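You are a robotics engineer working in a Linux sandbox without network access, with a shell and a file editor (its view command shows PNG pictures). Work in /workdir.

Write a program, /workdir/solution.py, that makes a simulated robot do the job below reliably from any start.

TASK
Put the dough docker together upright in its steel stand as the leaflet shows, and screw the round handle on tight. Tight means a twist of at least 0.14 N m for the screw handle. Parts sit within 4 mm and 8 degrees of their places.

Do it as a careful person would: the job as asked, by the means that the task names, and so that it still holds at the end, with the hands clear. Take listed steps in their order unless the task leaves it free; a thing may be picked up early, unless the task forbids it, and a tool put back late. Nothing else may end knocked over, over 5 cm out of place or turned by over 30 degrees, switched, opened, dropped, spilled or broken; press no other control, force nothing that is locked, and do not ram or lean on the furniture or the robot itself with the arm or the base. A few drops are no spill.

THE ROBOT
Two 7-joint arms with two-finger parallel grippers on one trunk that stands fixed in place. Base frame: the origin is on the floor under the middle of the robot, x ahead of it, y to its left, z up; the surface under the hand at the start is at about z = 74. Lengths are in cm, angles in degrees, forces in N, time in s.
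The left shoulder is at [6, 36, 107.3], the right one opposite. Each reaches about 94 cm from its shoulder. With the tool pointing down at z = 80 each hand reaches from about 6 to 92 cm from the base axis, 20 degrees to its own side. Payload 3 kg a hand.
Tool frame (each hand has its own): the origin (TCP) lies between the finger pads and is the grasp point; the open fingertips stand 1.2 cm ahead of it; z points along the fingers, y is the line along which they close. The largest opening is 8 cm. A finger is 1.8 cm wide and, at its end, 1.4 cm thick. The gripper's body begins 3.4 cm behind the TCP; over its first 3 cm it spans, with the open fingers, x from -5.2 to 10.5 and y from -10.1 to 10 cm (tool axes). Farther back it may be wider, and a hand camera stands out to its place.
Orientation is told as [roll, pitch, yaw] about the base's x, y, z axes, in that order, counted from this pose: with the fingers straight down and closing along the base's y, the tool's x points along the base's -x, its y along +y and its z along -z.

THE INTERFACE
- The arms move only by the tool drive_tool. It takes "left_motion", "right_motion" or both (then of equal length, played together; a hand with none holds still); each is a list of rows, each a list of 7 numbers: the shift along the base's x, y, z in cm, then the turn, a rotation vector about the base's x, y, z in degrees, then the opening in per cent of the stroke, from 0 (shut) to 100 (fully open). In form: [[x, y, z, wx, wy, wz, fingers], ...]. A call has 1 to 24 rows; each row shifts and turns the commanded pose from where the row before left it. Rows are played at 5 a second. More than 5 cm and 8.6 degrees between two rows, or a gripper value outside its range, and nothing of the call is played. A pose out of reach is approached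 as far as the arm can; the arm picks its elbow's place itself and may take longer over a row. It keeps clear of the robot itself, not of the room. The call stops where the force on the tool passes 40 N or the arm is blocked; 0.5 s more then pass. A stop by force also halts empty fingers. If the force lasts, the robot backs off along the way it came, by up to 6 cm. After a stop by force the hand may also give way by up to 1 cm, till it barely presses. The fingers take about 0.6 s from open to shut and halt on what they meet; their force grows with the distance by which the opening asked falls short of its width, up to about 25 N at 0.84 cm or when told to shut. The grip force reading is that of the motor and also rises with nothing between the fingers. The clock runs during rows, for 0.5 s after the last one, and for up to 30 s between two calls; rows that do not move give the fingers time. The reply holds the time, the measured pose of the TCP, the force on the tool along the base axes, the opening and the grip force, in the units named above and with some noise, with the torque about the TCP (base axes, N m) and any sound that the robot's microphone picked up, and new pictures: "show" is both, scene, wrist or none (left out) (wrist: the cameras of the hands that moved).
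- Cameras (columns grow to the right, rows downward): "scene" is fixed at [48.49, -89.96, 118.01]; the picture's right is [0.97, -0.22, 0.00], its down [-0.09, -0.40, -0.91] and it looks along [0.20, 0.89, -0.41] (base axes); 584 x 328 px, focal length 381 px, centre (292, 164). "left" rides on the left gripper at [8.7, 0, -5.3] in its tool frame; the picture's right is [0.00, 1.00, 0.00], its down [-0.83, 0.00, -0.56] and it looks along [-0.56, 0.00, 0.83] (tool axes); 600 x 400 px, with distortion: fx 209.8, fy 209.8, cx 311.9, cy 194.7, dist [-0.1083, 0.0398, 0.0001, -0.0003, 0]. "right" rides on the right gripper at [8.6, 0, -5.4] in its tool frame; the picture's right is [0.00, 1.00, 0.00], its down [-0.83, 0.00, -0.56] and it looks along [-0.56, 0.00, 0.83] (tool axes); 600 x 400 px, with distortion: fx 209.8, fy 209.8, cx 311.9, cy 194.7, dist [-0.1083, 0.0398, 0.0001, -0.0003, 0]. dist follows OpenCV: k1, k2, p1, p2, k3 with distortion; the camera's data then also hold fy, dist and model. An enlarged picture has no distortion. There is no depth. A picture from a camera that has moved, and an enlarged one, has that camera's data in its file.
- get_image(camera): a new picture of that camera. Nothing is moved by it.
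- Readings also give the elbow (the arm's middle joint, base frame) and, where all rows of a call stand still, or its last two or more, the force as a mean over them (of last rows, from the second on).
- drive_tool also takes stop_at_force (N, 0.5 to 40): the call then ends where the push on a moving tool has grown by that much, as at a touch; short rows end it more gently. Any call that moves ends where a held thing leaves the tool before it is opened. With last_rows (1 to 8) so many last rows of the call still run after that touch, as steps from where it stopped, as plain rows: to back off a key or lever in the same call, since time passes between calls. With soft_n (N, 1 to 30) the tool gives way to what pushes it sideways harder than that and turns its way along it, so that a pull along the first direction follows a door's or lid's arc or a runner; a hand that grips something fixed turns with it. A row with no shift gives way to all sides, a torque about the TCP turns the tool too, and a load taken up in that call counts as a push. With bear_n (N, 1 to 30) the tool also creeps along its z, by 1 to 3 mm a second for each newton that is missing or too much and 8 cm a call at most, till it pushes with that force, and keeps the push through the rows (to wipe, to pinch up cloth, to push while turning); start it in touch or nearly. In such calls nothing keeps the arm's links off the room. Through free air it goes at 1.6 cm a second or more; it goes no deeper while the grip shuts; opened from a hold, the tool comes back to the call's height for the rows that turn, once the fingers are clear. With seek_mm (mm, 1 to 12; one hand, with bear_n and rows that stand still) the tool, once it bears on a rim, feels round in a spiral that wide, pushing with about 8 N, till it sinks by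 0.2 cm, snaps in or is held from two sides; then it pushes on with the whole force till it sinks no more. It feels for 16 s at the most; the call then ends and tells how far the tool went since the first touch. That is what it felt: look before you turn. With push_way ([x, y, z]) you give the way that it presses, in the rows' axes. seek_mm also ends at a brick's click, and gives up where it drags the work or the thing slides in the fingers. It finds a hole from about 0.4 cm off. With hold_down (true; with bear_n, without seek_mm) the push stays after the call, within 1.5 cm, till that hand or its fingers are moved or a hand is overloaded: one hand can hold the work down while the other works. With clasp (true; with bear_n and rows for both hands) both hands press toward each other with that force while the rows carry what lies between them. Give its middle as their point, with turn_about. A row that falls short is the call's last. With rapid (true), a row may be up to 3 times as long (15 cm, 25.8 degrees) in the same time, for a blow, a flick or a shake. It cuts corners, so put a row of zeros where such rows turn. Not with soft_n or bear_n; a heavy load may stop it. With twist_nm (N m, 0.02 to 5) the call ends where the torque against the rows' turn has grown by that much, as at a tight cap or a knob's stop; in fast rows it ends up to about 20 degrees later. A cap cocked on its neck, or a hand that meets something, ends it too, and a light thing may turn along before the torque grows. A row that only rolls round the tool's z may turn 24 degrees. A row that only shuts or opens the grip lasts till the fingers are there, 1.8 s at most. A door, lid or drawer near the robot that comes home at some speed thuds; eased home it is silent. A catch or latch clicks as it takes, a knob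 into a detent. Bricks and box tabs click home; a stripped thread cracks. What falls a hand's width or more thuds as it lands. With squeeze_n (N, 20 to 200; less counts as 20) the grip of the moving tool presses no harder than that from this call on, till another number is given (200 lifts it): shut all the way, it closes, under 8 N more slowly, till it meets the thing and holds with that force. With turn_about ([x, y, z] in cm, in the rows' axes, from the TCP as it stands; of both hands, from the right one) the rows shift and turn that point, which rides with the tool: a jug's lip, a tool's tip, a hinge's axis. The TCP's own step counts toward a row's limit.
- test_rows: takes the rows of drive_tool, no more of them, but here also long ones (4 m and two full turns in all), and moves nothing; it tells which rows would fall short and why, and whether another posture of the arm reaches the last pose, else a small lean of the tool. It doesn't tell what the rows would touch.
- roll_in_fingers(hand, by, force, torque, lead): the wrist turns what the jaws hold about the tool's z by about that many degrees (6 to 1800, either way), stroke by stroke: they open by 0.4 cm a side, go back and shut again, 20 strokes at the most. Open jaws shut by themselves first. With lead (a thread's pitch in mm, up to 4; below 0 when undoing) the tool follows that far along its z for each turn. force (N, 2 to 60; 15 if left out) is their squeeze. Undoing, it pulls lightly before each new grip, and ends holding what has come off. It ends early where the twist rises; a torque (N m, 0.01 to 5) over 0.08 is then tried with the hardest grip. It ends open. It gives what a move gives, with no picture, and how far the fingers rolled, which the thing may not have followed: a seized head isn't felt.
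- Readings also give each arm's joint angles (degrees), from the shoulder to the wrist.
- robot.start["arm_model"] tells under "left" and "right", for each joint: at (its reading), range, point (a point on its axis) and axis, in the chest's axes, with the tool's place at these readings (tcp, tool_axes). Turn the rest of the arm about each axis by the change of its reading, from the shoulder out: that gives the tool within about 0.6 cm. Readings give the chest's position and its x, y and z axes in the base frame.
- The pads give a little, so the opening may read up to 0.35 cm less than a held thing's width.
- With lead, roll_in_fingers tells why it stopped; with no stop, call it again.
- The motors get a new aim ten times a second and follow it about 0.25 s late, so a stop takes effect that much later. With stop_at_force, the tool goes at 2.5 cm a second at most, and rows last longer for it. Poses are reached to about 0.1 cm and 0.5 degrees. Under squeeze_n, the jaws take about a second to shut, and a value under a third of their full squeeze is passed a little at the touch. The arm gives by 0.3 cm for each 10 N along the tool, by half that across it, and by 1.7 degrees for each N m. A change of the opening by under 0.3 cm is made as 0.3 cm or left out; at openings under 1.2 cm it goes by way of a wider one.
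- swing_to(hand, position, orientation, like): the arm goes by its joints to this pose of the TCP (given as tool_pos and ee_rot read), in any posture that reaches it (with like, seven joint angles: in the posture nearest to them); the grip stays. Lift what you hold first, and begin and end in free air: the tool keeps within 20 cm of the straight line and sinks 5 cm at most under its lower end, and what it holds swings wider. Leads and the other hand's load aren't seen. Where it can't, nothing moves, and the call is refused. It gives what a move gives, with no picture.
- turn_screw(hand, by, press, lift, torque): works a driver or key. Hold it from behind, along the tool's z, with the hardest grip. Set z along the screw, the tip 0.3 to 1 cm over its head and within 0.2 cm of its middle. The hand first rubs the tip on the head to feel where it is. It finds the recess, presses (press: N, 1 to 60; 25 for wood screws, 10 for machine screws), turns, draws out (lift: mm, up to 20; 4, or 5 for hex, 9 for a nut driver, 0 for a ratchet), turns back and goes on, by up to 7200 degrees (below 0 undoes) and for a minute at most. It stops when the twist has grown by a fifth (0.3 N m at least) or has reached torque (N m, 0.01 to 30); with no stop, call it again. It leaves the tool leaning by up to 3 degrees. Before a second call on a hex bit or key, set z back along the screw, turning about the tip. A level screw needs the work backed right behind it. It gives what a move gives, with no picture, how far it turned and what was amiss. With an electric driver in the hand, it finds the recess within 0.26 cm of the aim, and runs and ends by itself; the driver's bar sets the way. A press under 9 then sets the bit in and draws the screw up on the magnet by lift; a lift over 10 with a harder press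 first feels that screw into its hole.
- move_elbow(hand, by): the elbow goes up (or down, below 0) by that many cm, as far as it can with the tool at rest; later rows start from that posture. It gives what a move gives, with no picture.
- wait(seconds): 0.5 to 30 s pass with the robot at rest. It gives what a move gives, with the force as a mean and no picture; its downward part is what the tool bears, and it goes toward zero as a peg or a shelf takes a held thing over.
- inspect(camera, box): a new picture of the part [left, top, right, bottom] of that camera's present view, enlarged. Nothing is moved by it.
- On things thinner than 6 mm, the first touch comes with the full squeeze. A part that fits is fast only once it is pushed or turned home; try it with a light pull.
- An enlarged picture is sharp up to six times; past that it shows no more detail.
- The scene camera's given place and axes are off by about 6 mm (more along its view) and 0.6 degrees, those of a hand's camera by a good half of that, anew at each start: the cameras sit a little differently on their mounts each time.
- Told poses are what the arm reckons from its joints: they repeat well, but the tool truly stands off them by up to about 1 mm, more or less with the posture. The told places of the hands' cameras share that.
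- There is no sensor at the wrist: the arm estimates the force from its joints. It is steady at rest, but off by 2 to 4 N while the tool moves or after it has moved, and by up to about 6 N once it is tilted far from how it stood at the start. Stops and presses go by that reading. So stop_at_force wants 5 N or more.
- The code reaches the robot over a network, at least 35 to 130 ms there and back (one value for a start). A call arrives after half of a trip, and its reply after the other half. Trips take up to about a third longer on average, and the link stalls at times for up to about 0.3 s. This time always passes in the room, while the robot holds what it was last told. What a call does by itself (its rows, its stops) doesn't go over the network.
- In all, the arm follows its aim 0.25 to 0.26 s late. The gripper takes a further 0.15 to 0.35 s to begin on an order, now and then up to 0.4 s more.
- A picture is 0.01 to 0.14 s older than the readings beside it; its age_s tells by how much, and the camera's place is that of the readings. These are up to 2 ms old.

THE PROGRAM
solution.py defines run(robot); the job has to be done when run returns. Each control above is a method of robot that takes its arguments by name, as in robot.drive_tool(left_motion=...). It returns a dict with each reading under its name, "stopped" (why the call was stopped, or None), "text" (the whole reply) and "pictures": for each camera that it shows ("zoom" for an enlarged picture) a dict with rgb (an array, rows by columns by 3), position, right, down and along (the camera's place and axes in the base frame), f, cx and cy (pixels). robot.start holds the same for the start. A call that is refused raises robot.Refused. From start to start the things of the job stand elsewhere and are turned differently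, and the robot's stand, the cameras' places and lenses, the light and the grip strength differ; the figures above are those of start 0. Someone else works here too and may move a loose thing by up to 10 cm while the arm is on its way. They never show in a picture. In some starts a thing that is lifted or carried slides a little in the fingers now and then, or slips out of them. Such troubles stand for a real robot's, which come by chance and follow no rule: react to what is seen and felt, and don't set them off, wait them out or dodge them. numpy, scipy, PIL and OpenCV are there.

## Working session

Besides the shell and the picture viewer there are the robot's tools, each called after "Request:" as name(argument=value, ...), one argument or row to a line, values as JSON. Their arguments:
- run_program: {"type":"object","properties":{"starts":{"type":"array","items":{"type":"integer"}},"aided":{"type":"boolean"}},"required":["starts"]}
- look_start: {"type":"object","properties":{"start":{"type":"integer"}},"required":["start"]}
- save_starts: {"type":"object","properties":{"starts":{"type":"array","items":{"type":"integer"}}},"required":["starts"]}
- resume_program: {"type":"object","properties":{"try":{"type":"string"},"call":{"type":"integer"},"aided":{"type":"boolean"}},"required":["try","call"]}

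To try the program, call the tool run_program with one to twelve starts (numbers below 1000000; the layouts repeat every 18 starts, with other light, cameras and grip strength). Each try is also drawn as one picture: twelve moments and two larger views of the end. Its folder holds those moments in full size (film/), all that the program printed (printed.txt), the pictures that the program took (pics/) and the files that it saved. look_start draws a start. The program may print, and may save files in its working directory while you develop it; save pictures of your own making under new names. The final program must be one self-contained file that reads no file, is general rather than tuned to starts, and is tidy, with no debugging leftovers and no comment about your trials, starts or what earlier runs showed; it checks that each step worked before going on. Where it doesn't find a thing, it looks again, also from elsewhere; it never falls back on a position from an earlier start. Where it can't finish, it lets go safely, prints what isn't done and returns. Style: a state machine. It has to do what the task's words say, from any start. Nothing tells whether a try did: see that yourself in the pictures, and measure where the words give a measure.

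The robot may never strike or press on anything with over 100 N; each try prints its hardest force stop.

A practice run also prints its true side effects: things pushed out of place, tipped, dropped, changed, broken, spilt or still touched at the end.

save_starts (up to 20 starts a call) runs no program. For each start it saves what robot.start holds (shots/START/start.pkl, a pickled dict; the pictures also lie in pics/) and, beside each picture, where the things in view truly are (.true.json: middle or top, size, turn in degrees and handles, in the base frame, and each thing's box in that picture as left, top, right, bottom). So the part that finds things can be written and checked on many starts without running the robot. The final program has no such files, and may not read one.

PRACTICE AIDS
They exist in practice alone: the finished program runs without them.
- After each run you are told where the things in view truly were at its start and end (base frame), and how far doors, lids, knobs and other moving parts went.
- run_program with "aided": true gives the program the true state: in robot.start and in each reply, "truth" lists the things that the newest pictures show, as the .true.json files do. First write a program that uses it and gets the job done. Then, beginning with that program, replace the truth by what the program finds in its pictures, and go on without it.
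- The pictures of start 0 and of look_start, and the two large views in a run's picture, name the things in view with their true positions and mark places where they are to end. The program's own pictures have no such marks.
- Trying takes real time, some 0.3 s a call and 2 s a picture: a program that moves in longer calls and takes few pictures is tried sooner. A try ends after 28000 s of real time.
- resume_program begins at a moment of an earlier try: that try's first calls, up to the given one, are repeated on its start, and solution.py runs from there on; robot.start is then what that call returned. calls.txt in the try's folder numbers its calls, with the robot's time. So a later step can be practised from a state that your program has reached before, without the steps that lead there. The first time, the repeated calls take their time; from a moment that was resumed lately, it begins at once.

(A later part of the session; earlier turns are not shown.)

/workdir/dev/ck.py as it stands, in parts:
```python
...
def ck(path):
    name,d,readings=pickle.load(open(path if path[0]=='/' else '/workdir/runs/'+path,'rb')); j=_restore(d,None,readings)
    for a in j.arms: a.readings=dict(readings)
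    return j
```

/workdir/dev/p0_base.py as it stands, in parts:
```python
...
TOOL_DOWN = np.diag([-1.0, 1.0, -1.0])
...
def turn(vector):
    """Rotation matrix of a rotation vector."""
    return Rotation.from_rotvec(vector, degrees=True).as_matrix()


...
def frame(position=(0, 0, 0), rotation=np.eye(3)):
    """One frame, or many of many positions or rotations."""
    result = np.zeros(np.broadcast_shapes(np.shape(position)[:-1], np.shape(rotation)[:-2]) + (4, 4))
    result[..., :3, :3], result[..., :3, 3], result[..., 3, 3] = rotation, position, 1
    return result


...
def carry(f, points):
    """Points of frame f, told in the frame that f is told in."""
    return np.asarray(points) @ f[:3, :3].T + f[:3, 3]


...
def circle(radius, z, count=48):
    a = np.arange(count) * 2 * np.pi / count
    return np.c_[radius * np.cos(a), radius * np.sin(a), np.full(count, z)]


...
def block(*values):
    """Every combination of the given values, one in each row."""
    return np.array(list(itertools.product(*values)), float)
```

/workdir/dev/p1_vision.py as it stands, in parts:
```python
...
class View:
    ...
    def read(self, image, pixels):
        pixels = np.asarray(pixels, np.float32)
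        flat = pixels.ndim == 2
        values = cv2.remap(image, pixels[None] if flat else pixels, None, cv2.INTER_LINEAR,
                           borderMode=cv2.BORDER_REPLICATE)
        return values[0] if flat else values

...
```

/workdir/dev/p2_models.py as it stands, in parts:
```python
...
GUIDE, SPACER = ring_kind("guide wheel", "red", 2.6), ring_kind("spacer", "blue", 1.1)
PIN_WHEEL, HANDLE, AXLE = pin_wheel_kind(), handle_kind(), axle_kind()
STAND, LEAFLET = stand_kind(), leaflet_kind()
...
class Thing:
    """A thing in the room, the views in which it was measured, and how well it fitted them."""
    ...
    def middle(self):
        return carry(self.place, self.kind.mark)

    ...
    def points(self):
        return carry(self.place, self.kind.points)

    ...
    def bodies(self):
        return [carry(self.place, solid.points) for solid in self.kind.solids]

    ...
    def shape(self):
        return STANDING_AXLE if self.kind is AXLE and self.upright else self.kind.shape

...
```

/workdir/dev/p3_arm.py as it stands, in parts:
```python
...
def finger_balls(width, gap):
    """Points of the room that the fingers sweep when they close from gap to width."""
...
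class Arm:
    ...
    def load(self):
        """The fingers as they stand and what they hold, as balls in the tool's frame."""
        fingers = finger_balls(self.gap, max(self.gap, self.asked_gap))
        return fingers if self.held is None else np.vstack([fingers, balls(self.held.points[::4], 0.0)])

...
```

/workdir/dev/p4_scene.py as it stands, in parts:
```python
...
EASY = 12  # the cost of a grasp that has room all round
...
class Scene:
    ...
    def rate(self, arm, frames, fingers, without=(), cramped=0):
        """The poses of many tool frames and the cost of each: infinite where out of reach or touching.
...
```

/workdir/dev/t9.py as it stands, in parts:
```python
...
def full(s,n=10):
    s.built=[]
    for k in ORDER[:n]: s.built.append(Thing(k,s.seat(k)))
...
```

```bash
cd /workdir; cat dev/p4_scene.py
```

```text
# ---------------------------------------------------------------- the table, and where a hand can go on it

LIFTS = (0.3, 0.5, 0.7, 0.85, 0.93, 1.0, 1.12)  # how far the TCP may stand over the place that is gripped
LEAN = 58  # how far from the upright a hand may take a part that has room
EASY = 12  # the cost of a grasp that has room all round

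# held is the part's frame in the tool's; gap is the opening on the way there.
Grasp = collections.namedtuple("Grasp", "cost arm held pose gap", defaults=[None] * 4)


class Scene:
    """What is known of the table and of the things on it."""

    def __init__(self, arms):
        self.arms = arms
        self.stand = self.leaflet = None
        self.newest = None  # the part that has been put on the stand and is not yet checked
        self.boards, self.loose, self.built = [], [], []
        self.bare = np.zeros((0, 3))  # places with bare table all round them

    @property
    def fixtures(self):
        neck = self.built[1:] and Thing(NECK, self.stand.place)
        return [thing for thing in (self.stand, self.leaflet, *self.boards, *self.built, neck, self.newest) if thing]

    def near(self, thing, reach):
        """The other loose parts within reach of a thing, the nearest first."""
        others = [other for other in self.loose if other is not thing and apart(other.middle, thing.middle) < reach]
        return sorted(others, key=lambda other: apart(other.middle, thing.middle))

    def distance(self, points, without=()):
        """How far each point is from the table and from all on it."""
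        result = points[..., 2] - TABLE
        for thing in self.fixtures + self.loose:
            if thing not in without:
                corners = thing.points
                near = np.all((points > corners.min(0) - 10) & (points < corners.max(0) + 10), axis=-1)
                result[near] = np.minimum(result[near], thing.distance(points[near]))
        return result

    def room(self, spheres, without=()):
        return (self.distance(spheres[..., :3], without) - spheres[..., 3]).min(-1)

    def rate(self, arm, frames, fingers, without=(), cramped=0):
        """The poses of many tool frames and the cost of each: infinite where out of reach or touching.

        In a cramped place (1, or 2 as a last resort) the margins round the hand and the arm are cut.
        """
        options = pose_of(frames) + np.multiply.outer([-360, 0, 360], [0, 0, 0, 0, 0, 1])[:, None]
        strain = np.maximum(*[arm.strain(shifted(options, Z * up).reshape(-1, 6)) for up in (0, 5)]).reshape(3, -1)
        poses, cost = options[strain.argmin(0), np.arange(len(frames))], strain.min(0)
        reached = np.flatnonzero(np.isfinite(cost))
        for lot in np.split(reached, range(1000, len(reached), 1000)) if len(reached) else ():
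            body = arm.body(poses[lot], fingers)
            body[:, len(fingers):, 3] -= 0.35 * bool(cramped)
            room = self.room(body, without)
            clear = room > (0.14, 0.035, -0.12)[cramped]
            aside = self.room(body[clear] + [0, 0, 0.5, 0], without)
            cost[lot[~clear]] = np.inf
            cost[lot[clear]] += 14 * np.clip(0.62 - aside, 0, None) + 12 * np.clip(0.3 - room[clear], 0, None)
        return poses, cost

    def route(self, arm, goal, without=()):
        """A clear way to a pose: straight if that will do, else up, across and down."""
        here, fingers = arm.aim, arm.load()
        lowest = max(min(here[2], goal[2]), TABLE + 9)
        crossings = [(here, goal)] if apart(here, goal) < 1 or min(here[2], goal[2]) >= lowest else []
        crossings += [[shifted(pose, Z * max(height - pose[2], 0)) for pose in (here, goal)]
                      for height in np.arange(lowest, TABLE + 42, 3.0)]
        ends = self.room(arm.body(np.array([here, goal]), fingers), without).min()
        best, least = None, np.inf
        for a, b in crossings:
            way, beyond = min(((way, np.isinf(arm.strain(trace(way), 71.5)).sum()) for way in arm.ways(a, b)),
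                              key=lambda option: option[1])
            margin = min(2.2, ends - 0.05) if a is here else 2.2
            if beyond < least and self.room(arm.body(trace(way), fingers), without).min() >= margin:
                best, least = [here, *way, goal], beyond
            if least == 0:
                break
        if best is None:
            raise Setback(f"there is no clear way for the {arm.side} arm")
        return [pose for last, pose in zip(best, best[1:]) if not np.allclose(pose, last)] or [goal]

    def way_up(self, arm):
        """The way to lift a part; the handle, which rolls, is taken away from the table's edges if there is room."""
        free = shifted(arm.aim, Z * 1.5)
        way = [free, shifted(free, 3 * Z + 8 * unit((self.stand.middle - free[:3]) * [1, 1, 0]))]
        path = trace(way)
        clear = np.isfinite(arm.strain(path)).all() and self.room(arm.body(path, arm.load())).min() > 0.4
        return way if clear and arm.held.kind is HANDLE else [shifted(free, Z * 3)]

    # ---- what the pictures show

    def update(self, views):
        """Bring the scene up to date from whole pictures of the table."""
        stand, leaflet, boards = find_stand(views), find_leaflet(views), find_boards(views)
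        if stand and not (self.stand and apart(stand.middle, self.stand.middle) < 0.8):
            for part in self.built:
                part.place = stand.place @ inverse(self.stand.place) @ part.place
            self.stand = stand
        self.leaflet, self.boards = leaflet or self.leaflet, boards or self.boards
        if not (self.stand and self.leaflet and self.boards):
            raise Setback("the stand, the leaflet and the two boards are not all in sight")
        in_holder = self.boards[0].place @ frame((*HOLDER.at, HOLDER.low - AXLE.low))
        axles = [Thing(AXLE, in_holder)] * self.lacking(AXLE, [])
        screens = self.stand.bodies[1:] + [body for thing in self.built + axles for body in thing.bodies]
        screens.append(carry(self.leaflet.place, LEAFLET.shape.bodies[0]))
        top = find_table_top(views) * (self.leaflet.distance(GRID + Z * TABLE) > 0)
        top *= np.min([apart(GRID, arm.shoulder) for arm in self.arms], axis=0) < 90
        self.bare = (GRID + Z * TABLE)[::5, ::5][top[::5, ::5] > 9]
        seen = axles + find_loose(Plan(views, screens), top > 2, self.stand)
        kept = [known for known in self.loose if known.views
                and any(part.kind is known.kind and apart(known.middle, part.middle) < 1.2 for part in seen)]
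        if kept:
            screens += [body for part in kept for body in part.bodies]
            seen = axles + find_loose(Plan(views, screens), top > 2, self.stand)
        self.loose = kept + sorted(seen, key=lambda part: ORDER.index(part.kind))

    def lacking(self, kind, found):
        """How many parts of a kind are neither built in, nor held, nor among those found."""
        held = [arm.held for arm in self.arms if arm.held]
        return ORDER.count(kind) - sum(part.kind is kind for part in self.built + held + found)

    def weed(self):
        """Forget the sightings that measured parts account for; gives those that are left to be measured."""
        found, sighted = [], []
        for part in sorted(self.loose, key=lambda part: not part.views):
            if self.lacking(part.kind, found) > 0 and all(known.distance(part.middle) > 0.3 for known in found):
                (found if part.views else sighted).append(part)
        self.loose = found + sighted
        return sighted

    def find_mouth(self, views):
        """Where the next part enters: the stand's socket or the axle's tip, fitted in close views."""
        if not views:
            raise Setback("there is no clear view of the part's place")
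        if self.built:
            thing, shape = self.built[0], axle_shape(max(self.stack_top, -6))
            guesses = [frame(off) @ thing.place for off in block((0, -0.4, 0.4), (0, -0.4, 0.4), (0,))]
            spread, search = (0.3, 0.3, 0.1, 0.5, 0.5, 0.01), 0.25
        else:
            thing, shape = self.stand, SOCKET
            guesses = [thing.place @ level((0, 0, 0), yaw) for yaw in range(0, 180, 30)]
            spread, search = (0.4, 0.4, 0.08, 0.05, 0.05, 10), 0.8
        sights = [(view, shape) for view in views]
        place, score = best_fit(fit(sights, guess, spread, search=search) for guess in guesses)
        if score < 0.75 * GOOD_FIT:
            raise Setback(f"the {thing.kind.name} is not where it was")
        if self.built:
            # The hand goes by what its own camera sees now; what is known of the axle is only mended by it.
            foot = carry(self.stand.place, Z * SOCKET_FLOOR)
            along = unit(0.7 * thing.place[:3, 3] + 0.3 * place[:3, 3] - foot)
            thing.place = frame(foot - AXLE.low * along, turn_onto(Z, along) @ self.stand.place[:3, :3])
            return place[:3, 3]
        thing.place = level((*place[:2, 3], TABLE), heading(place[:, 0]))
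        return carry(place, Z * STAND.high)

    # ---- where the parts belong

    @property
    def stack_top(self):
        """How high the stack reaches, along the axle."""
        return COLLAR_TOP + sum(part.kind.high - part.kind.low for part in self.built[1:])

    def seat(self, kind):
        """The frame in which the next part ends."""
        stand = self.stand.place
        if kind is AXLE:
            return level(stand[:3, 3] + Z * (SOCKET_FLOOR - AXLE.low), heading(stand[:, 0]))
        return level(carry(self.built[0].place, Z * (self.stack_top - kind.low)), heading(stand[:, 0]))

    def plan_mount(self, arm, kind, held):
        """The best yaw at which a part, held so, goes in its place: (cost, yaw, pose)."""
        if kind is not ORDER[len(self.built)] or angle(-Z, held[:3, 2]) > (81 if kind is HANDLE else 48):
            return np.inf, None, None
        seat = self.seat(kind)
        position = seat[:3, 3] + Z
        if kind is not AXLE:
            position[2] = max(position[2], self.built[0].place[2, 3] - 2.5)
        yaws = heading(seat[:, 0]) + np.arange(0, 360, kind.period)
        poses, cost = self.rate(arm, level(position, yaws) @ inverse(held), finger_balls(kind.width, kind.width + 1))
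        best = np.argmin(cost)
        return cost[best] + 0.06 * angle(-Z, held[:3, 2]), yaws[best], poses[best]

    def free_spots(self, arm, kind):
        """Places where a part can be put down, with how well an arm could then take it to the axle."""
        spots = self.bare[np.isfinite(arm.strain(np.c_[self.bare + 2 * Z, np.zeros((len(self.bare), 3))]))]
        things = self.fixtures + self.loose
        space = np.min([thing.distance(spots + 0.6 * Z) for thing in things], axis=0)
        cost = np.where(space > kind.radius + 2.5, np.clip(kind.radius + 9 - space, 0, None), np.inf)
        upright = np.zeros((len(spots) + 1, 6))
        upright[:, :3] = np.vstack([spots + 2 * Z, self.stand.place[:3, 3] + 25 * Z])
        onward = [other.strain(upright) for other in self.arms]
        cost += np.min([strain[:-1] + strain[-1] for strain in onward], axis=0)
        cost += (0.25 if kind is HANDLE else 0.1) * apart(spots, upright[-1])
        chosen = []
        for i in np.argsort(cost):
            if np.isfinite(cost[i]) and len(chosen) < 6 and all(apart(spots[i], spots[j]) > 6 for j in chosen):
                chosen.append(i)
        return spots[chosen], cost[chosen]

    def plan_set_down(self, arm, kind, held):
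        """The best way to put a part down so that it can be taken better: (cost, pose, its frame there)."""
        spots, spot_cost = self.free_spots(arm, kind)
        if not len(spots):
            return np.inf, None, None
        slants = (0, -90, 90) if kind in (HANDLE, AXLE) else np.r_[-50:51:10, 130:231:10]
        square = turn_onto(held[1, :3], Y) if by_faces(held) else turn(Z * (90 - heading(held[1, :3])))
        spot, yaw, slant = block(range(len(spots)), range(0, 360, 15), slants).T
        spot = spot.astype(int)
        axes = turn(np.outer(yaw, Z)) @ turn(np.outer(slant, Y)) @ square
        heights = -(axes[:, 2] @ kind.points.T).min(1)
        middles = axes[..., 2] * [1, 1, 0] * (kind.low + kind.high) / 2
        places = frame(spots[spot] - middles + np.outer(heights, Z), axes)
        tools = frame(Z * 0.25) @ places @ inverse(held)
        lean = angle(tools[:, :3, 2], -Z)
        spot, slant, axes, places, tools, lean = (a[lean < 76] for a in (spot, slant, axes, places, tools, lean))
        if not len(tools):
            return np.inf, None, None
        width = kind.width_in(held)
        load = [finger_balls(width, min(width + 2, STROKE)), balls(carry(held, kind.points[::12]), 0.0)]
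        poses, cost = self.rate(arm, tools, np.vstack(load))
        cost += 30 + spot_cost[spot] + 0.04 * lean
        if kind in (HANDLE, AXLE):
            slope = frame(rotation=turn(np.outer(heading(axes[..., 2]), Z)) @ turn(Y * 44) @ TOOL_DOWN)
            again = frame(places[:, :3, 3] + kind.grips[0] * axes[..., 2] + Z) @ slope
            fingers = finger_balls(kind.width, kind.width + 1)
            onward = np.min([self.rate(other, again, fingers)[1] for other in self.arms], axis=0)
            cost += np.where(slant == 0, 0, 5 + np.minimum(onward, 30))
        else:
            cost += 40 if by_faces(held) else 0.1 * np.abs(wrap(slant, 180))
        best = np.argmin(cost)
        return cost[best], shifted(poses[best], -0.25 * Z), places[best]

    # ---- how to take a part

    def floor(self, points):
        """The height of what lies under each point: the table, a board or the stand's foot."""
        heights = np.full(len(points), TABLE)
        for base in (self.stand, *self.boards):
            plate = base.kind.solids[0]
            over = plate.distance(carry(inverse(base.place), points) * [1, 1, 0] + Z * plate.high / 2) < -0.35
            heights[over] = TABLE + plate.high
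        return heights

    def settle(self, part, views, search=0.0):
        """Fit a part at the height of what it rests on, which is known better than views tell: (frame, score)."""
        sunk = (self.floor(part.points) - part.points[:, 2]).max()
        rested = frame(Z * sunk * (-0.45 < sunk < 0.6)) @ part.place
        turns = (1, 1, 0.5) if part.kind is AXLE else (3, 3, 3)
        return fit_part(part.shape, views, [rested], (0.3, 0.3, 0.015, *turns), search)

    def grasps(self, arm, part, cramped, without=()):
        """All ways to take a part, the cheapest first.

        For a cramped part the search is finer, the jaws open less and it may lie off the pads' middle.
        A ring that stands on its rim may also be taken by its faces.
        """
        kind, place = part.kind, part.place
        azimuths = kind.azimuths if cramped or kind is PIN_WHEEL else kind.azimuths[::2]
        if cramped == 2 and kind is PIN_WHEEL:
            azimuths = np.add.outer(azimuths, (-9, 0, 9)).ravel()  # the closing jaws turn it the rest of the way
        if kind in (GUIDE, SPACER, HANDLE) and place[2, 2] < 0.99:
            azimuths = azimuths + heading(place[2, :3])
        azimuth, tilt = block(azimuths, range(-140, 141, 5 if cramped else 10)).T
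        across = turn(np.outer(azimuth, Z)) @ turn(np.outer(tilt, Y)) @ TOOL_DOWN
        found = self.grasps_at(arm, part, across, cramped, without)
        if kind in (GUIDE, SPACER) and abs(place[2, 2]) < 0.4:
            azimuth, side = block(azimuths, (-90, 90)).T
            found += self.grasps_at(arm, part, turn(np.outer(azimuth, Z)) @ turn(np.outer(side, X)), cramped, without)
        return sorted(found, key=lambda grasp: grasp.cost)

    def grasps_at(self, arm, part, attitudes, cramped, without):
        """The grasps that have room, of those with the tool at these attitudes in the part's frame."""
        kind, place = part.kind, part.place
        axes, width = place[:3, :3] @ attitudes, kind.width_in(attitudes[0].T)
        lean, roll = angle(axes[..., 2], -Z), np.abs(angle(axes[..., 1], Z) - 90)
        slides = np.array([0, -1, 1] if cramped else [0]) * (0.5 - kind.span / 2)
        allowed = np.flatnonzero((lean < LEAN + 9 * bool(cramped)) & (roll < 24))
        way, grip, lift, slide = block(allowed, kind.grips, LIFTS, slides).T
        axes, lean, roll, attitudes = (values[way.astype(int)] for values in (axes, lean, roll, attitudes))
        offset = lift[:, None] * unit(Z - axes[:, 2, 1:2] * axes[..., 1]) + slide[:, None] * axes[..., 0]
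        tools = frame(carry(place, np.outer(grip, Z)) + offset, axes)
        across, ahead = (np.abs((offset * axes[..., k]).sum(1)) for k in (0, 2))
        overhang = np.maximum(across + kind.span * np.abs(attitudes[:, 2, 2]) - 0.9,
                              ahead + kind.span * np.abs(attitudes[:, 2, 0]) - 1.1)
        keep = np.flatnonzero((across < 0.57) & (overhang < 0.1))
        effort = 0.04 * lean + 0.12 * roll + 3 * lift + 3 * np.abs(slide) + 30 * np.clip(overhang - 0.03, 0, None)
        found = []
        for play, penalty in ((0.25, 6),) if cramped else ((0.9, 0), (0.4, 2.5)):
            gap = width + 2 * play
            poses, cost = self.rate(arm, tools[keep], finger_balls(width, gap), [part, *without], cramped)
            found += [Grasp(cost[i] + penalty + effort[k], arm, inverse(tools[k]) @ place, poses[i], gap)
                      for i, k in enumerate(keep) if cost[i] < np.inf]
        return found

    def plan_pick(self, part, without=()):
        """The best grasp for a part, with a view to what comes after it."""
        best, least, kind = Grasp(np.inf), np.inf, part.kind
        palm = np.vstack([PALM, CAMERA])
        for (cramped, enough), arm in itertools.product(enumerate((0, EASY, np.inf)), self.arms):
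            onward = {}
            for grasp in [] if best.cost < enough else self.grasps(arm, part, cramped, without):
                if grasp.cost >= least:
                    break
                held = grasp.held
                if np.any(Thing(kind, held).distance(palm[:, :3]) < palm[:, 3]):
                    continue
                key = (*np.round(held[:3, 0 if kind is AXLE else 2:3].ravel(), 2), *np.round(held[:3, 3] / 1.5))
                if key not in onward:
                    onward[key] = self.plan_mount(arm, kind, held)[0]
                    if np.isinf(onward[key]) and grasp.cost + 30 < least:
                        onward[key] = self.plan_set_down(arm, kind, held)[0]
                if grasp.cost + onward[key] < least:
                    best, least = grasp, grasp.cost + onward[key]
        return best

    def pushes(self, arm, part, shift):
        """The best way for the shut fingers to push a part by shift: (cost, first pose, last pose)."""
        fingers, way, points = finger_balls(0, 0), unit(shift), part.points
        spins = np.add.outer((0, 90, 180, 270), (-20, 0, 20)).ravel()
        axes = np.array([turn(Z * heading(way)) @ turn(Y * fore) @ turn(X * side) @ turn(Z * spin) @ TOOL_DOWN
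                         for fore, side, spin in block(range(-55, 26, 10), range(-60, 61, 12), spins)])
        tips = fingers[:, :3] @ np.swapaxes(axes, 1, 2)
        over = tips[..., 2] - tips[..., 2].min(1, keepdims=True)
        touch = (tips * (over < 0.6)[..., None]).sum(1) / (over < 0.6).sum(1, keepdims=True)
        front = np.where(over < np.ptp(points[:, 2]) + 0.5, tips @ way, -np.inf).max(1)
        behind = ((part.middle - points) @ way).max() + 0.5
        origins = part.middle - touch + np.outer(touch @ way - front - behind, way)
        origins[:, 2] = points[:, 2].min() + 0.3 - tips[..., 2].min(1)
        poses, cost = self.rate(arm, frame(origins, axes), fingers, cramped=1)
        cost += 0.04 * angle(axes[..., 2], -Z)
        for i in np.argsort(cost)[:np.isfinite(cost).sum()]:
            path = trace([poses[i], shifted(poses[i], shift + 0.5 * way)])
            if np.isfinite(arm.strain(path)).all() and self.room(arm.body(path, fingers), [part]).min() > 0:
                return cost[i], path[0], path[-1]
        return np.inf, None, None

    def plan_push(self, part):
        """How to push a cramped part to a place where it is easily gripped: (arm, first pose, last pose) or None."""
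        best, least = None, np.inf
        for bearing, length in block(range(0, 360, 20), (4.5, 9)):
            shift = length * turn(Z * bearing)[:, 0]
            if self.distance(part.points + 0.2 * Z + np.linspace(0.1, 1, 12)[:, None, None] * shift, [part]).min() < 0:
                continue
            moved = Thing(part.kind, frame(shift) @ part.place)
            moved.place[2, 3] += (self.floor(moved.points) - moved.points[:, 2]).max()
            after = min((grasp.cost for arm in self.arms for grasp in self.grasps(arm, moved, 0, [part])[:1]),
                        default=np.inf)
            for arm in self.arms if after < least else ():
                cost, first, last = self.pushes(arm, part, shift)
                if cost + after < least:
                    best, least = (arm, first, last), cost + after
        return best

    # ---- where to look from

    def vantages(self, arm, points, attitude, height, without=(), used=()):
        """Two poses at this attitude and height from which the camera sees the points well and from two sides."""
        middle, axes = points.mean(0), tool_axes(np.r_[0, 0, 0, attitude])
        camera = frame(rotation=axes) @ arm.mount
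        drop = height + camera[2, 3] - middle[2]
        slope, bearing = block((0.2, 0.45, 0.7, 1.0, 1.4, 2.0, 2.8), range(-180, 180, 20)).T
        eyes = middle + drop * (slope[:, None] * turn(np.outer(bearing + attitude[2], Z))[..., 0] + Z)
        poses = np.c_[eyes - camera[:3, 3], np.tile(attitude, (len(eyes), 1))]
        marks = points[::max(1, len(points) // 13)]
        pixels = arm.pixels((marks - eyes[:, None]) @ camera[:3, :3])
        seen = np.all((pixels > 12) & (pixels < np.array(arm.lens["rgb"].shape[1::-1]) - 12), axis=-1)
        lengths = np.linalg.norm(eyes[:, None] - marks, axis=-1)[..., None, None]
        steps = 0.8 + (lengths - 5) * np.linspace(0, 1, 36)[:, None]
        rays = marks[:, None] + unit(eyes[:, None] - marks)[:, :, None] * steps
        seen &= self.distance(rays, without).min(-1) > 0.1
        near = (rays - poses[:, None, None, :3]) @ axes
        hand = hand_bodies(arm.gap) + arm.held.bodies if arm.held else hand_bodies(arm.asked_gap)
        seen &= ~np.any([np.all((near > body.min(0) - 0.3) & (near < body.max(0) + 0.3), axis=-1).any(-1)
                         for body in hand], axis=0)
        worth = 3 * seen.mean(1) - 0.5 * np.abs(slope - 0.6) - 0.02 * arm.strain(poses)
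        worth -= sum(0.6 * (np.linalg.norm(eyes - view.camera[:3, 3], axis=1) < 0.25 * drop) for view in used)
        worth[(self.room(arm.body(poses, arm.load())) < 1.5) | (seen.mean(1) < 0.4)] = -np.inf
        sight = unit(eyes - middle)
        pairs = worth[:, None] + worth + np.minimum(angle(sight[:, None], sight), 45) / 25
        pairs -= 0.003 * apart(poses, arm.aim)[:, None]
        if not np.isfinite(pairs.max()):
            return []
        return [poses[i] for i in np.unravel_index(np.argmax(pairs), pairs.shape)]
```

```bash
cd /workdir; cat dev/t34.py; cat dev/ck.py; cat dev/p2_models.py; nproc; free -g
```

```text
exec(open('/workdir/dev/ck.py').read())
path,N=sys.argv[1],int(sys.argv[2]); rng=np.random.default_rng(1); j=ck(path); s=j.scene; s.loose=[t for t in s.loose if t.kind is HANDLE]
for a in j.arms: a.held=None
keep=list(s.loose); out=[]
def rest(kind,xy,R):
    p=Thing(kind,frame((*xy,80),R)); p.place[2,3]+=(s.floor(p.points)-p.points[:,2]).max(); return p
def free(p):
    fl=s.floor(p.points); return s.distance(p.points+.06*Z).min()>0 and np.ptp(fl)<0.01
mid=s.stand.middle
for name,kind in (('spacer flat',SPACER),('spacer rim',SPACER),('guide',GUIDE),('pin',PIN_WHEEL),('handle',HANDLE)):
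    n=0
    while n<N:
        s.loose=[t for t in keep if t.kind is not kind]
        xy=mid[:2]+rng.normal(0,1,2)*[9,14]+[-1,0]; yaw=rng.uniform(0,360)
        R=turn(Z*yaw)@turn(Y*90*(name in('spacer rim','handle')))
        p=rest(kind,xy,R)
        if not free(p): continue
        if name in('spacer rim','handle'):
            d=np.cross(R[:,2],Z)[:2]*0.15
            for _ in range(int(rng.uniform(0,25)/.15)):
                q=rest(kind,p.place[:2,3]+d,R)
                if not free(q): break
                p=q
        if p.middle[0]<33 or p.middle[0]>92 or abs(p.middle[1])>60: continue
        n+=1; s.loose.append(p); g=s.plan_pick(p); res=g.cost if g.arm else (-1 if s.plan_push(p) else -2)
        out.append((name,p.place,res))
    r=np.array([o[2] for o in out if o[0]==name]); print(path,name,'easy',((r>0)&(r<EASY)).sum(),'cramped',(r>=EASY).sum(),'push',(r==-1).sum(),'none',(r==-2).sum(),flush=True)
    pickle.dump((path,out),open('/tmp/t34_'+path[9:11]+'.pkl','wb'))
exec(open('/workdir/dev/rv.py').read().split("if __name__")[0])
_KINDS=list(KINDS.values())
_h=open('/workdir/dev/harness.py').read()
exec(_h[_h.index("def _restore"):_h.index("def _wrap_state")].replace("j.retry = getattr(j, j.retry)","j.retry = None; j.scene.__dict__.setdefault(\"newest\",None)"))
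def ck(path):
    name,d,readings=pickle.load(open(path if path[0]=='/' else '/workdir/runs/'+path,'rb')); j=_restore(d,None,readings)
    for a in j.arms: a.readings=dict(readings)
    return j
# ---------------------------------------------------------------- the things of the job


class Solid:
    """An upright prism on a rounded rectangle; with no half sides it is a cylinder."""

    def __init__(self, radius, low, high, half=(0, 0), at=(0, 0)):
        self.radius, self.low, self.high, self.half, self.at = radius, low, high, np.array(half), np.array(at)
        ring = circle(radius, 0, 48) @ turn(Z * 3.75)
        ring[:, :2] += np.sign(ring[:, :2]) * half + at
        self.points = np.vstack([ring + Z * low, ring + Z * high])

    def distance(self, points):
        side = np.linalg.norm(np.maximum(np.abs(points[..., :2] - self.at) - self.half, 0), axis=-1) - self.radius
        up = np.maximum(self.low - points[..., 2], points[..., 2] - self.high)
        return np.hypot(np.maximum(side, 0), np.maximum(up, 0)) + np.minimum(np.maximum(side, up), 0)

    def rim(self, side):
        """The edge of its top (1) or bottom (-1) face."""
        return self.points[np.r_[0:48, 0] + 48 * (side > 0)], side * Z, False

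    def rims(self):
        return [self.rim(1), self.rim(-1)]


class Kind:
    """A sort of thing: the room it takes, how it looks and, for a part, how it is held.

    A part's z runs up the axle. width lies between the jaws, grips are the places along z where it may
    be held, azimuths the ways round z, and it fits in its place at every multiple of period. A pad
    touches it at span to either side of the grip.
    """

    def __init__(self, name, solids, shape, width=0.0, grips=(0.0,), azimuths=np.arange(0, 360, 7.5), period=15,
                 span=0.0):
        self.name, self.solids, self.shape = name, solids, shape
        self.width, self.grips, self.azimuths, self.period, self.span = width, grips, azimuths, period, span
        self.points = np.vstack([solid.points for solid in solids])
        self.low, self.high = self.points[:, 2].min(), self.points[:, 2].max()
        self.radius = apart(self.points, (0, 0)).max()
        self.mark = Z * (solids[-1].low + solids[-1].high) / 2  # the middle of what is seen best from afar

    def distance(self, points):
        return np.min([solid.distance(points) for solid in self.solids], axis=0)

    def width_in(self, held):
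        """What lies between the jaws when the part's frame in the tool's is held."""
        return self.high - self.low if by_faces(held) else self.width


def by_faces(held):
    """Whether the jaws close along the part's bore."""
    return abs(held[1, 2]) > 0.7


def ring_kind(name, colour, radius):
    body, bore = Solid(radius, -0.5, 0.5), Solid(0.54, -0.5, 0.5)
    return Kind(name, [body], Shape(colour, [body.points], body.rims() + bore.rims()), width=2 * radius)


def pin_wheel_kind():
    boss, hub, bore = Solid(1.09, -0.7, 0.7), Solid(1.8, -0.4, 0.4), Solid(0.53, -0.7, 0.7)
    pin = lathe((0.36, 1.6), (0.36, 2.075), (0.2, 2.67), (0.12, 2.75), count=12) @ turn(Y * 90).T
    shape = Shape("grey", [boss.points, hub.points] + [pin @ turn(Z * a).T for a in range(0, 360, 30)],
                  boss.rims() + hub.rims() + bore.rims())
    solids = [boss, Solid(2.2, -0.38, 0.38), Solid(2.75, -0.15, 0.15)]
    return Kind("pin wheel", solids, shape, width=5.4, azimuths=np.arange(15.0, 360, 30), period=30, span=0.6)


def handle_kind():
    """Its steel ferrule is at the lower end."""
    ferrule, bore = Solid(1.24, -3.5, -3.0), Solid(0.42, -3.5, -2.0)
    grip, cap = Solid(1.22, -3.0, 3.0), Solid(0.89, 3.0, 3.5)
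    seam = grip.rim(-1)[0][::-1]
    shape = Shape("black", [np.vstack([grip.points, cap.points])],
                  [ferrule.rim(-1), bore.rim(-1), cap.rim(1), (seam, unit(seam * [1, 1, 0]), True)], [ferrule.points])
    return Kind("handle", [ferrule, cap, grip], shape, width=2.4, grips=(1.9, 0.0, -1.5, -2.5))


def axle_kind():
    """Its frame lies at the tip of the thread."""
    rod = [Solid(0.5, -12, -6.7), Solid(0.5, -6.7, -1.4)]
    solids = [Solid(0.4, -1.4, 0), *rod, Solid(1.3, -12.6, -12), Solid(0.3, -19.6, -12.6, half=(0.6, 0.9))]
    return Kind("axle", solids, axle_shape(-19.6), width=1.0, grips=(-3.0, -6.0, -9.0), period=180)


def axle_shape(lowest):
    """The axle from its tip down to where it is hidden."""
    collar, thread = Solid(1.3, -12.6, -12), lathe((0.4, -1.4), (0.4, -0.1), (0.3, 0))
    rod = Solid(0.5, max(lowest, -12), -1.4).points
    if lowest > -12.1:
        return Shape("any", [thread, rod], [Solid(0.3, -1, 0).rim(1)])
    grip = np.vstack([Solid(radius, lowest + up, -12.6, half=(0.57, 0.87)).points
                      for radius, up in ((0.3, 0.3), (0.21, 0.09), (0.01, 0))])
    return Shape("black", [grip], [collar.rim(1)], plain=[collar.points, rod, thread])


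def grip_end_shape():
    """The edge round the end of the axle's flat grip."""
    half = (0.6, 0.9)
    edge = Solid(0.15, -19.55, 0, half=half).rim(-1)[0][::-1]
    return Shape("black", lines=[(edge, unit(edge * [1, 1, 0] - np.sign(edge) * [*half, 0]), True)])


def board_kind(name, length, pegs, extras=()):
    plate = Solid(1.3, 0, 1.2, half=(length / 2 - 1.3, 8.7))
    solids = [plate, *extras] + [Solid(0.4, 1.2, 2.0, at=peg) for peg in pegs]
    return Kind(name, solids, Shape("green", [solid.points for solid in (plate, *extras)], [plate.rim(1)]))


def stand_kind():
    disc, boss = Solid(7.0, 0, 2.0), Solid(2.6, 2.0, 5.2)
    return Kind("stand", [disc, boss], Shape("grey", [disc.points, boss.points], [disc.rim(1), boss.rim(1)]))


def leaflet_kind():
    """Its frame lies in the middle of the sheet's foot, with x up the sheet."""
    sheet = Solid(0.1, -12, -0.25, half=(15.0, 20.9), at=(15.1, 0))
    return Kind("leaflet", [sheet], Shape("grey", [block((0.2, 30.25), (-21, 21), (0,))]))


def pads_shape(gap):
    """The edges of the two black finger pads, in the tool's frame."""
    seams = np.array([[[0.861, 0.945, 0.8], [0.871, 0.94, -0.45]], [[0.7, 0.8, -0.534], [-0.7, 0.8, -0.535]],
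                      [[0.86, 0.1, 1.014], [0.86, 0.7, 1.029]], [[-0.84, 0.6, -0.517], [-0.84, 0.05, -0.503]]])
    seams = seams + Y * gap / 2
    return Shape("dark", lines=[(line, unit(X - Z), True) for line in (*seams, *(seams * [1, -1, 1])[:, ::-1])])


GUIDE, SPACER = ring_kind("guide wheel", "red", 2.6), ring_kind("spacer", "blue", 1.1)
PIN_WHEEL, HANDLE, AXLE = pin_wheel_kind(), handle_kind(), axle_kind()
STAND, LEAFLET = stand_kind(), leaflet_kind()
NECK = Kind("neck", [Solid(2.75, 5.2, 8.6)], None)  # under the wheels, where a finger would catch
HOLDER = Solid(0.05, 1.2, 4.2, half=(1.85, 2.15), at=(7, 5.5))
AXLE_BOARD = board_kind("axle board", 23, [(0, -4), (0, 1.5), (0, 7), (-7.5, -4), (-7.5, 5.5)],
                        [HOLDER, Solid(1.7, 1.2, 2.8, at=(7, -3.5))])
PIN_BOARD = board_kind("pin wheel board", 21, [(4, -5), (4, 4), (-6, 4), (-6, -5)])
SOCKET = Shape("any", lines=[Solid(2.57, 2, 5.2).rim(1), Solid(0.01, 1, 5.2, half=(0.94, 1.24)).rim(1)])
STANDING_AXLE = axle_shape(-15.4)  # its foot may be hidden in the holder or the stand
GRIP_END = grip_end_shape()
FLAT_GRIP = Shape("black", AXLE.shape.bodies[:1], plain=AXLE.shape.bodies[1:2])
DISTANT_AXLE = Shape("grey", AXLE.shape.bodies, AXLE.shape.lines)  # from afar, only colour tells it from its shadow
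TABLE = 74.0
SOCKET_FLOOR = 1.0  # over the table
LEAFLET_LEAN = 61.1  # from the level
COLLAR_TOP, THREAD = -12.0, 1.4  # along the axle

# The leaflet's steps, from the stand up.
ORDER = [AXLE, GUIDE, PIN_WHEEL, SPACER, PIN_WHEEL, SPACER, PIN_WHEEL, SPACER, PIN_WHEEL, GUIDE, HANDLE]


class Thing:
    """A thing in the room, the views in which it was measured, and how well it fitted them."""

    def __init__(self, kind, place, score=0.0):
        self.kind, self.place, self.score, self.views = kind, place, score, []

    @property
    def middle(self):
        return carry(self.place, self.kind.mark)

    @property
    def points(self):
        return carry(self.place, self.kind.points)

    @property
    def bodies(self):
        return [carry(self.place, solid.points) for solid in self.kind.solids]

    @property
    def upright(self):
        return self.place[2, 2] > 0.9

    @property
    def shape(self):
        return STANDING_AXLE if self.kind is AXLE and self.upright else self.kind.shape

    def distance(self, points):
        return self.kind.distance(carry(inverse(self.place), points))


2
               total        used        free      shared  buff/cache   available
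Mem:               3           0           3           0           0           3
Swap:              0           0           0
```

```bash
cd /workdir; export OMP_NUM_THREADS=1 OPENBLAS_NUM_THREADS=1; cp -r dev dev_bak_2240; cat > dev/t35.py <<'E'
exec(open('/workdir/dev/ck.py').read())
ims=[]
for f in sys.argv[1:]:
    path,out=pickle.load(open(f,'rb')); j=ck(path); s=j.scene
    S=9; im=np.full((70*S,110*S,3),255,np.uint8)
    def px(p): return np.c_[(55-p[:,1])*S,(100-p[:,0])*S].astype(np.int32)
    for t in s.fixtures:
        for b in t.bodies:
            if t.kind is LEAFLET: b=carry(t.place,LEAFLET.shape.bodies[0])
            cv2.polylines(im,[cv2.convexHull(px(b))],True,(150,150,150),1)
    for name,place,res in out:
        kind={'spacer flat':SPACER,'spacer rim':SPACER,'guide':GUIDE,'pin':PIN_WHEEL,'handle':HANDLE}[name]
        col=(0,0,255) if res==-2 else (255,0,255) if res==-1 else (0,160,255) if res>=EASY else (0,170,0)
        t=Thing(kind,place)
        if res>0 and res<EASY: cv2.circle(im,tuple(px(t.middle[None])[0].tolist()),2,col,-1)
        else: cv2.polylines(im,[cv2.convexHull(px(t.points))],True,col,2 if res<0 else 1)
        if res==-2: print(path,name,t.middle.round(1),place[:3,2].round(2))
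    ims.append(im)
cv2.imwrite('/tmp/m.png',np.vstack(ims))
E
python3 dev/t35.py /tmp/t34_93.pkl /tmp/t34_91.pkl
```

```text
031_start93/ck_0298.pkl spacer flat [74.2 -8.  76.5] [0. 0. 1.]
031_start93/ck_0298.pkl spacer flat [66.  -7.8 76.5] [0. 0. 1.]
031_start93/ck_0298.pkl spacer flat [ 67.9 -12.2  76.5] [0. 0. 1.]
031_start93/ck_0298.pkl spacer flat [65.8 -7.7 76.5] [0. 0. 1.]
031_start93/ck_0298.pkl spacer rim [ 75.  -14.7  75.1] [-0.97  0.23  0.  ]
031_start93/ck_0298.pkl spacer rim [ 69.7 -12.3  77.1] [-0.73 -0.69  0.  ]
031_start93/ck_0298.pkl spacer rim [78.1 -8.7 75.1] [ 0.35 -0.94  0.  ]
031_start93/ck_0298.pkl spacer rim [75.1 -9.2 77.1] [0.33 0.94 0.  ]
031_start93/ck_0298.pkl spacer rim [74.5 -2.  75.1] [0.95 0.32 0.  ]
031_start93/ck_0298.pkl spacer rim [84.7  1.9 75.1] [0.32 0.95 0.  ]
031_start93/ck_0298.pkl spacer rim [ 84.8 -15.5  75.1] [-0.36  0.93  0.  ]
031_start93/ck_0298.pkl spacer rim [ 84.8 -19.1  75.1] [0.79 0.61 0.  ]
031_start93/ck_0298.pkl spacer rim [85.1 -9.1 75.1] [0.55 0.83 0.  ]
031_start93/ck_0298.pkl guide [ 80.2 -10.4  74.5] [0. 0. 1.]
031_start93/ck_0298.pkl pin [ 82.8 -14.   74.7] [0. 0. 1.]
031_start93/ck_0298.pkl handle [77.1 -4.  75.2] [ 0.74 -0.67  0.  ]
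031_start93/ck_0298.pkl handle [ 70.6 -16.7  75.2] [-1.    0.03  0.  ]
031_start93/ck_0298.pkl handle [70.1 -9.3 77.2] [-0.97 -0.24  0.  ]
031_start91/ck_0270.pkl spacer flat [69.2 -2.9 76.5] [0. 0. 1.]
031_start91/ck_0270.pkl spacer flat [61.  -2.7 76.5] [0. 0. 1.]
031_start91/ck_0270.pkl spacer flat [60.8 -2.7 76.5] [0. 0. 1.]
031_start91/ck_0270.pkl spacer rim [70.  -9.6 75.1] [-0.97  0.23  0.  ]
031_start91/ck_0270.pkl spacer rim [80.8  2.1 75.1] [-0.81  0.59  0.  ]
031_start91/ck_0270.pkl spacer rim [73.1 -3.6 75.1] [ 0.35 -0.94  0.  ]
031_start91/ck_0270.pkl spacer rim [ 80.5 -14.9  75.1] [0.79 0.61 0.  ]
031_start91/ck_0270.pkl guide [77.2  0.1 74.5] [0. 0. 1.]
031_start91/ck_0270.pkl guide [74.5 -1.6 74.5] [0. 0. 1.]
```

View /tmp/m.png

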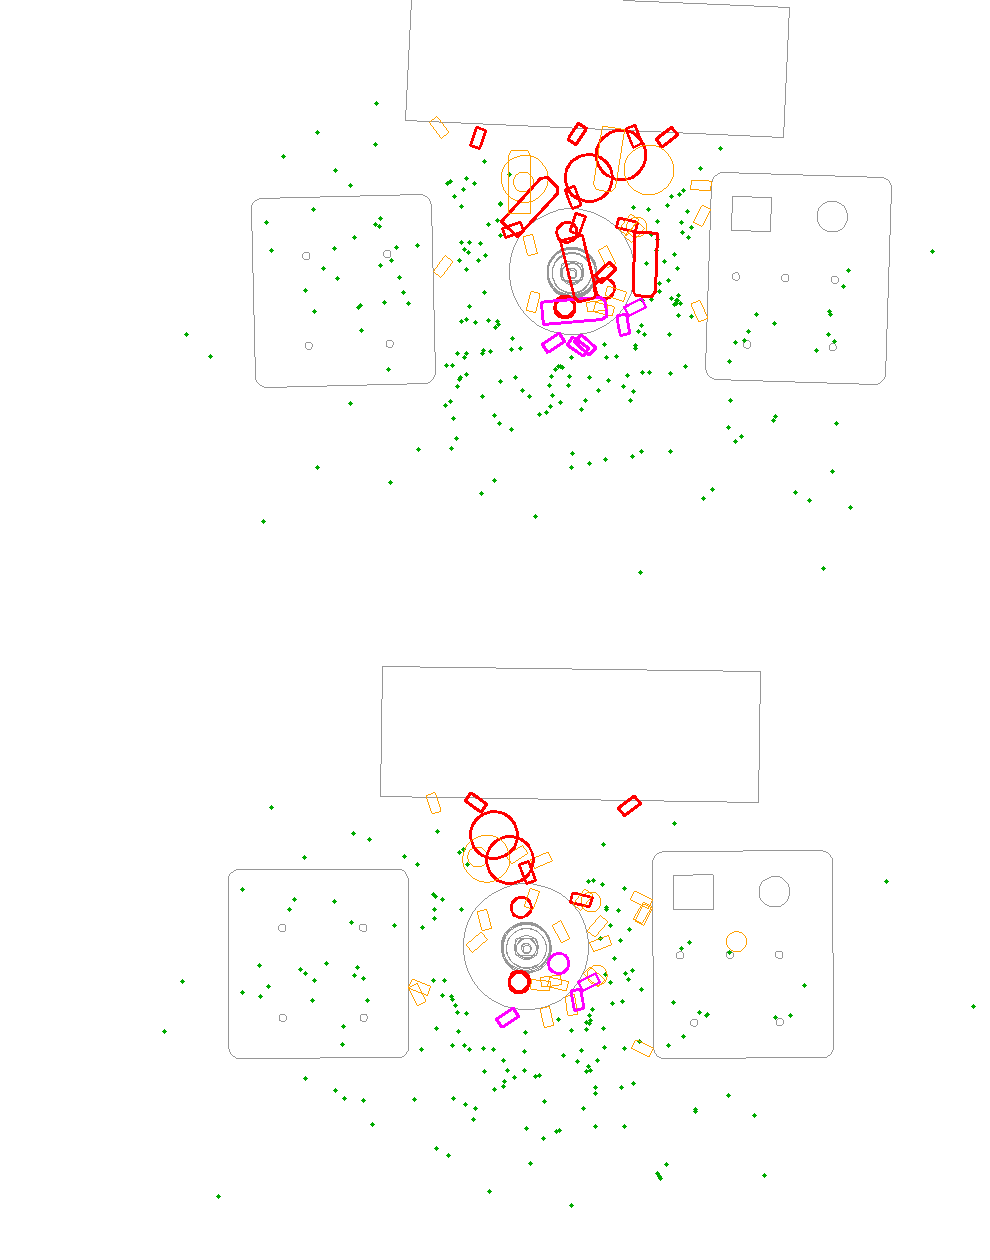

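```bash
cd /workdir; export OMP_NUM_THREADS=1 OPENBLAS_NUM_THREADS=1; head -c 1500 dev/rv.py; cat > dev/t36.py <<'E'
exec(open('/workdir/dev/ck.py').read())
import time
# can the shut fingertips reach the top of the part at all?
for f in sys.argv[1:]:
    path,out=pickle.load(open(f,'rb')); j=ck(path); s=j.scene
    for a in j.arms: a.held=None
    keep=[t for t in s.loose if t.kind is HANDLE]
    fingers=finger_balls(0,0)
    axes=np.array([turn(Z*b)@turn(Y*-l)@turn(Z*sp)@TOOL_DOWN for b,l,sp in block(range(-120,121,15),range(0,76,8),range(0,360,30))])
    tips=fingers[:,:3]@np.swapaxes(axes,1,2); over=tips[...,2]-tips[...,2].min(1,keepdims=True)
    touch=(tips*(over<0.1)[...,None]).sum(1)/(over<0.1).sum(1,keepdims=True)
    for name,place,res in out:
        if res!=-2: continue
        kind={'spacer flat':SPACER,'spacer rim':SPACER,'guide':GUIDE,'pin':PIN_WHEEL,'handle':HANDLE}[name]
        p=Thing(kind,place); s.loose=[t for t in keep if t.kind is not kind]+[p]
        top=np.r_[p.middle[:2],p.points[:,2].max()+0.05]
        r=[]
        for a in j.arms:
            poses,cost=s.rate(a,frame(top-touch,axes),fingers,[p],cramped=1)
            r.append((a.side,int(np.isfinite(cost).sum()),round(float(cost.min()),1),poses[cost.argmin()][3:].round(0).tolist()))
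        print(name,p.middle.round(1),r,flush=True)
E
time python3 dev/t36.py /tmp/t34_93.pkl /tmp/t34_91.pkl
```

```text
# usage: rv.py run cols scale  item...   (item: fN = fit N (all its views), N = view index)
exec(open('/workdir/dev/tl.py').read())
KINDS={k.name:k for k in [GUIDE, SPACER, PIN_WHEEL, HANDLE, AXLE, STAND, LEAFLET, AXLE_BOARD, PIN_BOARD]}
SHAPES={**{n:k.shape for n,k in KINDS.items()},'tip':axle_shape(-6),'socket':SOCKET}
def rec(run):
    import glob
    d=run if os.path.isdir(run) else (glob.glob(f'/workdir/runs/{run}')+glob.glob(f'/workdir/runs/{run}*'))[0]
    return pickle.load(open(d+'/rec.pkl','rb'))
def getview(R,i):
    pics=R['rec'][i][2]['pictures']; p=pics.get('zoom') or list(pics.values())[0]
    m=R['views'].get(i); v=View(p,m['tone']) if m else View(p); v.idx=i
    if m: v.camera,v.tool,v.gap,v.side=m['camera'],m['tool'],m['gap'],m['side']; v.hidden=np.unpackbits(m['hidden'])[:v.hidden.size].reshape(v.hidden.shape)
    return v
def label(im,t):
    cv2.putText(im,t,(4,20),cv2.FONT_HERSHEY_SIMPLEX,.7,(0,0,0),4); cv2.putText(im,t,(4,20),cv2.FONT_HERSHEY_SIMPLEX,.7,(255,255,0),1); return im
if __name__=='__main__' and len(sys.argv)>4:
    R=rec(sys.argv[1]); ims=[]
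    for it in sys.argv[4:]:
        if it[0] in 'fl':
            f=R['fits'][int(it[1:])]
            for i in (f[1] if it[0]=='f' else f[1][-1:]): ims.append(label(draw(getview(R,i),[(SHAPES[f[0]],f[2])]),f'{it} v{i} {f[3]:.2f}'))
        else: ims.append(label(draw(getview(R,int(it)),[]),it))
    sheet(ims,int(sys.argv[2]),float(sys.argv[3]))
spacer flat [74.2 -8.  76.5] [('left', 0, inf, [0.0, 0.0, -480.0]), ('right', 0, inf, [0.0, 0.0, -480.0])]
spacer flat [66.  -7.8 76.5] [('left', 1, 9.2, [-57.0, 55.0, -197.0]), ('right', 3, 6.8, [57.0, 55.0, 182.0])]
spacer flat [ 67.9 -12.2  76.5] [('left', 0, inf, [0.0, 0.0, -120.0]), ('right', 5, 4.3, [-57.0, 55.0, -137.0])]
spacer flat [65.8 -7.7 76.5] [('left', 2, 7.1, [-57.0, 55.0, -197.0]), ('right', 5, 4.7, [57.0, 55.0, 182.0])]
spacer rim [ 75.  -14.7  75.1] [('left', 0, inf, [0.0, 0.0, -480.0]), ('right', 117, 0.0, [28.0, 15.0, -11.0])]
spacer rim [ 69.7 -12.3  77.1] [('left', 0, inf, [0.0, 0.0, -480.0]), ('right', 5, 4.7, [-57.0, 55.0, -137.0])]
spacer rim [78.1 -8.7 75.1] [('left', 0, inf, [0.0, 0.0, -480.0]), ('right', 26, 2.8, [-17.0, -27.0, 124.0])]
spacer rim [75.1 -9.2 77.1] [('left', 0, inf, [0.0, 0.0, -480.0]), ('right', 34, 0.7, [0.0, 56.0, -90.0])]
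spacer rim [74.5 -2.  75.1] [('left', 134, 0.9, [-32.0, 0.0, 15.0]), ('right', 26, 2.2, [0.0, 48.0, 135.0])]
spacer rim [84.7  1.9 75.1] [('left', 25, 4.8, [-36.0, -19.0, 6.0]), ('right', 0, inf, [0.0, 0.0, -480.0])]
spacer rim [ 84.8 -15.5  75.1] [('left', 0, inf, [0.0, 0.0, -480.0]), ('right', 7, 2.4, [32.0, 0.0, -30.0])]
spacer rim [ 84.8 -19.1  75.1] [('left', 0, inf, [0.0, 0.0, -480.0]), ('right', 15, 2.1, [28.0, -15.0, -4.0])]
spacer rim [85.1 -9.1 75.1] [('left', 0, inf, [0.0, 0.0, -480.0]), ('right', 1, 8.8, [44.0, 22.0, -51.0])]
guide [ 80.2 -10.4  74.5] [('left', 0, inf, [0.0, 0.0, -480.0]), ('right', 7, 3.1, [36.0, -19.0, 9.0])]
pin [ 82.8 -14.   74.7] [('left', 0, inf, [0.0, 0.0, -480.0]), ('right', 13, 1.6, [36.0, 19.0, -54.0])]
handle [77.1 -4.  75.2] [('left', 67, 2.1, [-40.0, -0.0, 15.0]), ('right', 14, 4.2, [-17.0, 27.0, 86.0])]
handle [ 70.6 -16.7  75.2] [('left', 10, 4.0, [-0.0, 48.0, -165.0]), ('right', 169, 0.1, [36.0, 19.0, -24.0])]
handle [70.1 -9.3 77.2] [('left', 0, inf, [0.0, 0.0, -120.0]), ('right', 0, inf, [0.0, 0.0, -480.0])]
spacer flat [69.2 -2.9 76.5] [('left', 5, 8.3, [-44.0, 22.0, -9.0]), ('right', 1, 11.3, [-0.0, 64.0, -60.0])]
spacer flat [61.  -2.7 76.5] [('left', 1, 7.1, [-57.0, 55.0, -197.0]), ('right', 3, 7.1, [46.0, 51.0, 188.0])]
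spacer flat [60.8 -2.7 76.5] [('left', 2, 5.1, [-57.0, 55.0, -197.0]), ('right', 6, 4.3, [46.0, 51.0, 188.0])]
spacer rim [70.  -9.6 75.1] [('left', 4, 4.2, [17.0, 27.0, -101.0]), ('right', 114, 0.2, [21.0, 12.0, -13.0])]
spacer rim [80.8  2.1 75.1] [('left', 6, 2.7, [-40.0, -0.0, 30.0]), ('right', 0, inf, [0.0, 0.0, -480.0])]
spacer rim [73.1 -3.6 75.1] [('left', 22, 2.2, [23.0, -34.0, -127.0]), ('right', 36, 0.6, [40.0, 0.0, 15.0])]
spacer rim [ 80.5 -14.9  75.1] [('left', 0, inf, [0.0, 0.0, -480.0]), ('right', 29, 0.9, [8.0, -14.0, 14.0])]
guide [77.2  0.1 74.5] [('left', 9, 2.4, [-32.0, -0.0, 0.0]), ('right', 2, 6.8, [36.0, 19.0, -24.0])]
guide [74.5 -1.6 74.5] [('left', 15, 1.6, [-29.0, 40.0, 49.0]), ('right', 10, 3.1, [23.0, 34.0, -38.0])]
real	0m14.204s
user	0m13.133s
sys	0m0.724s
```

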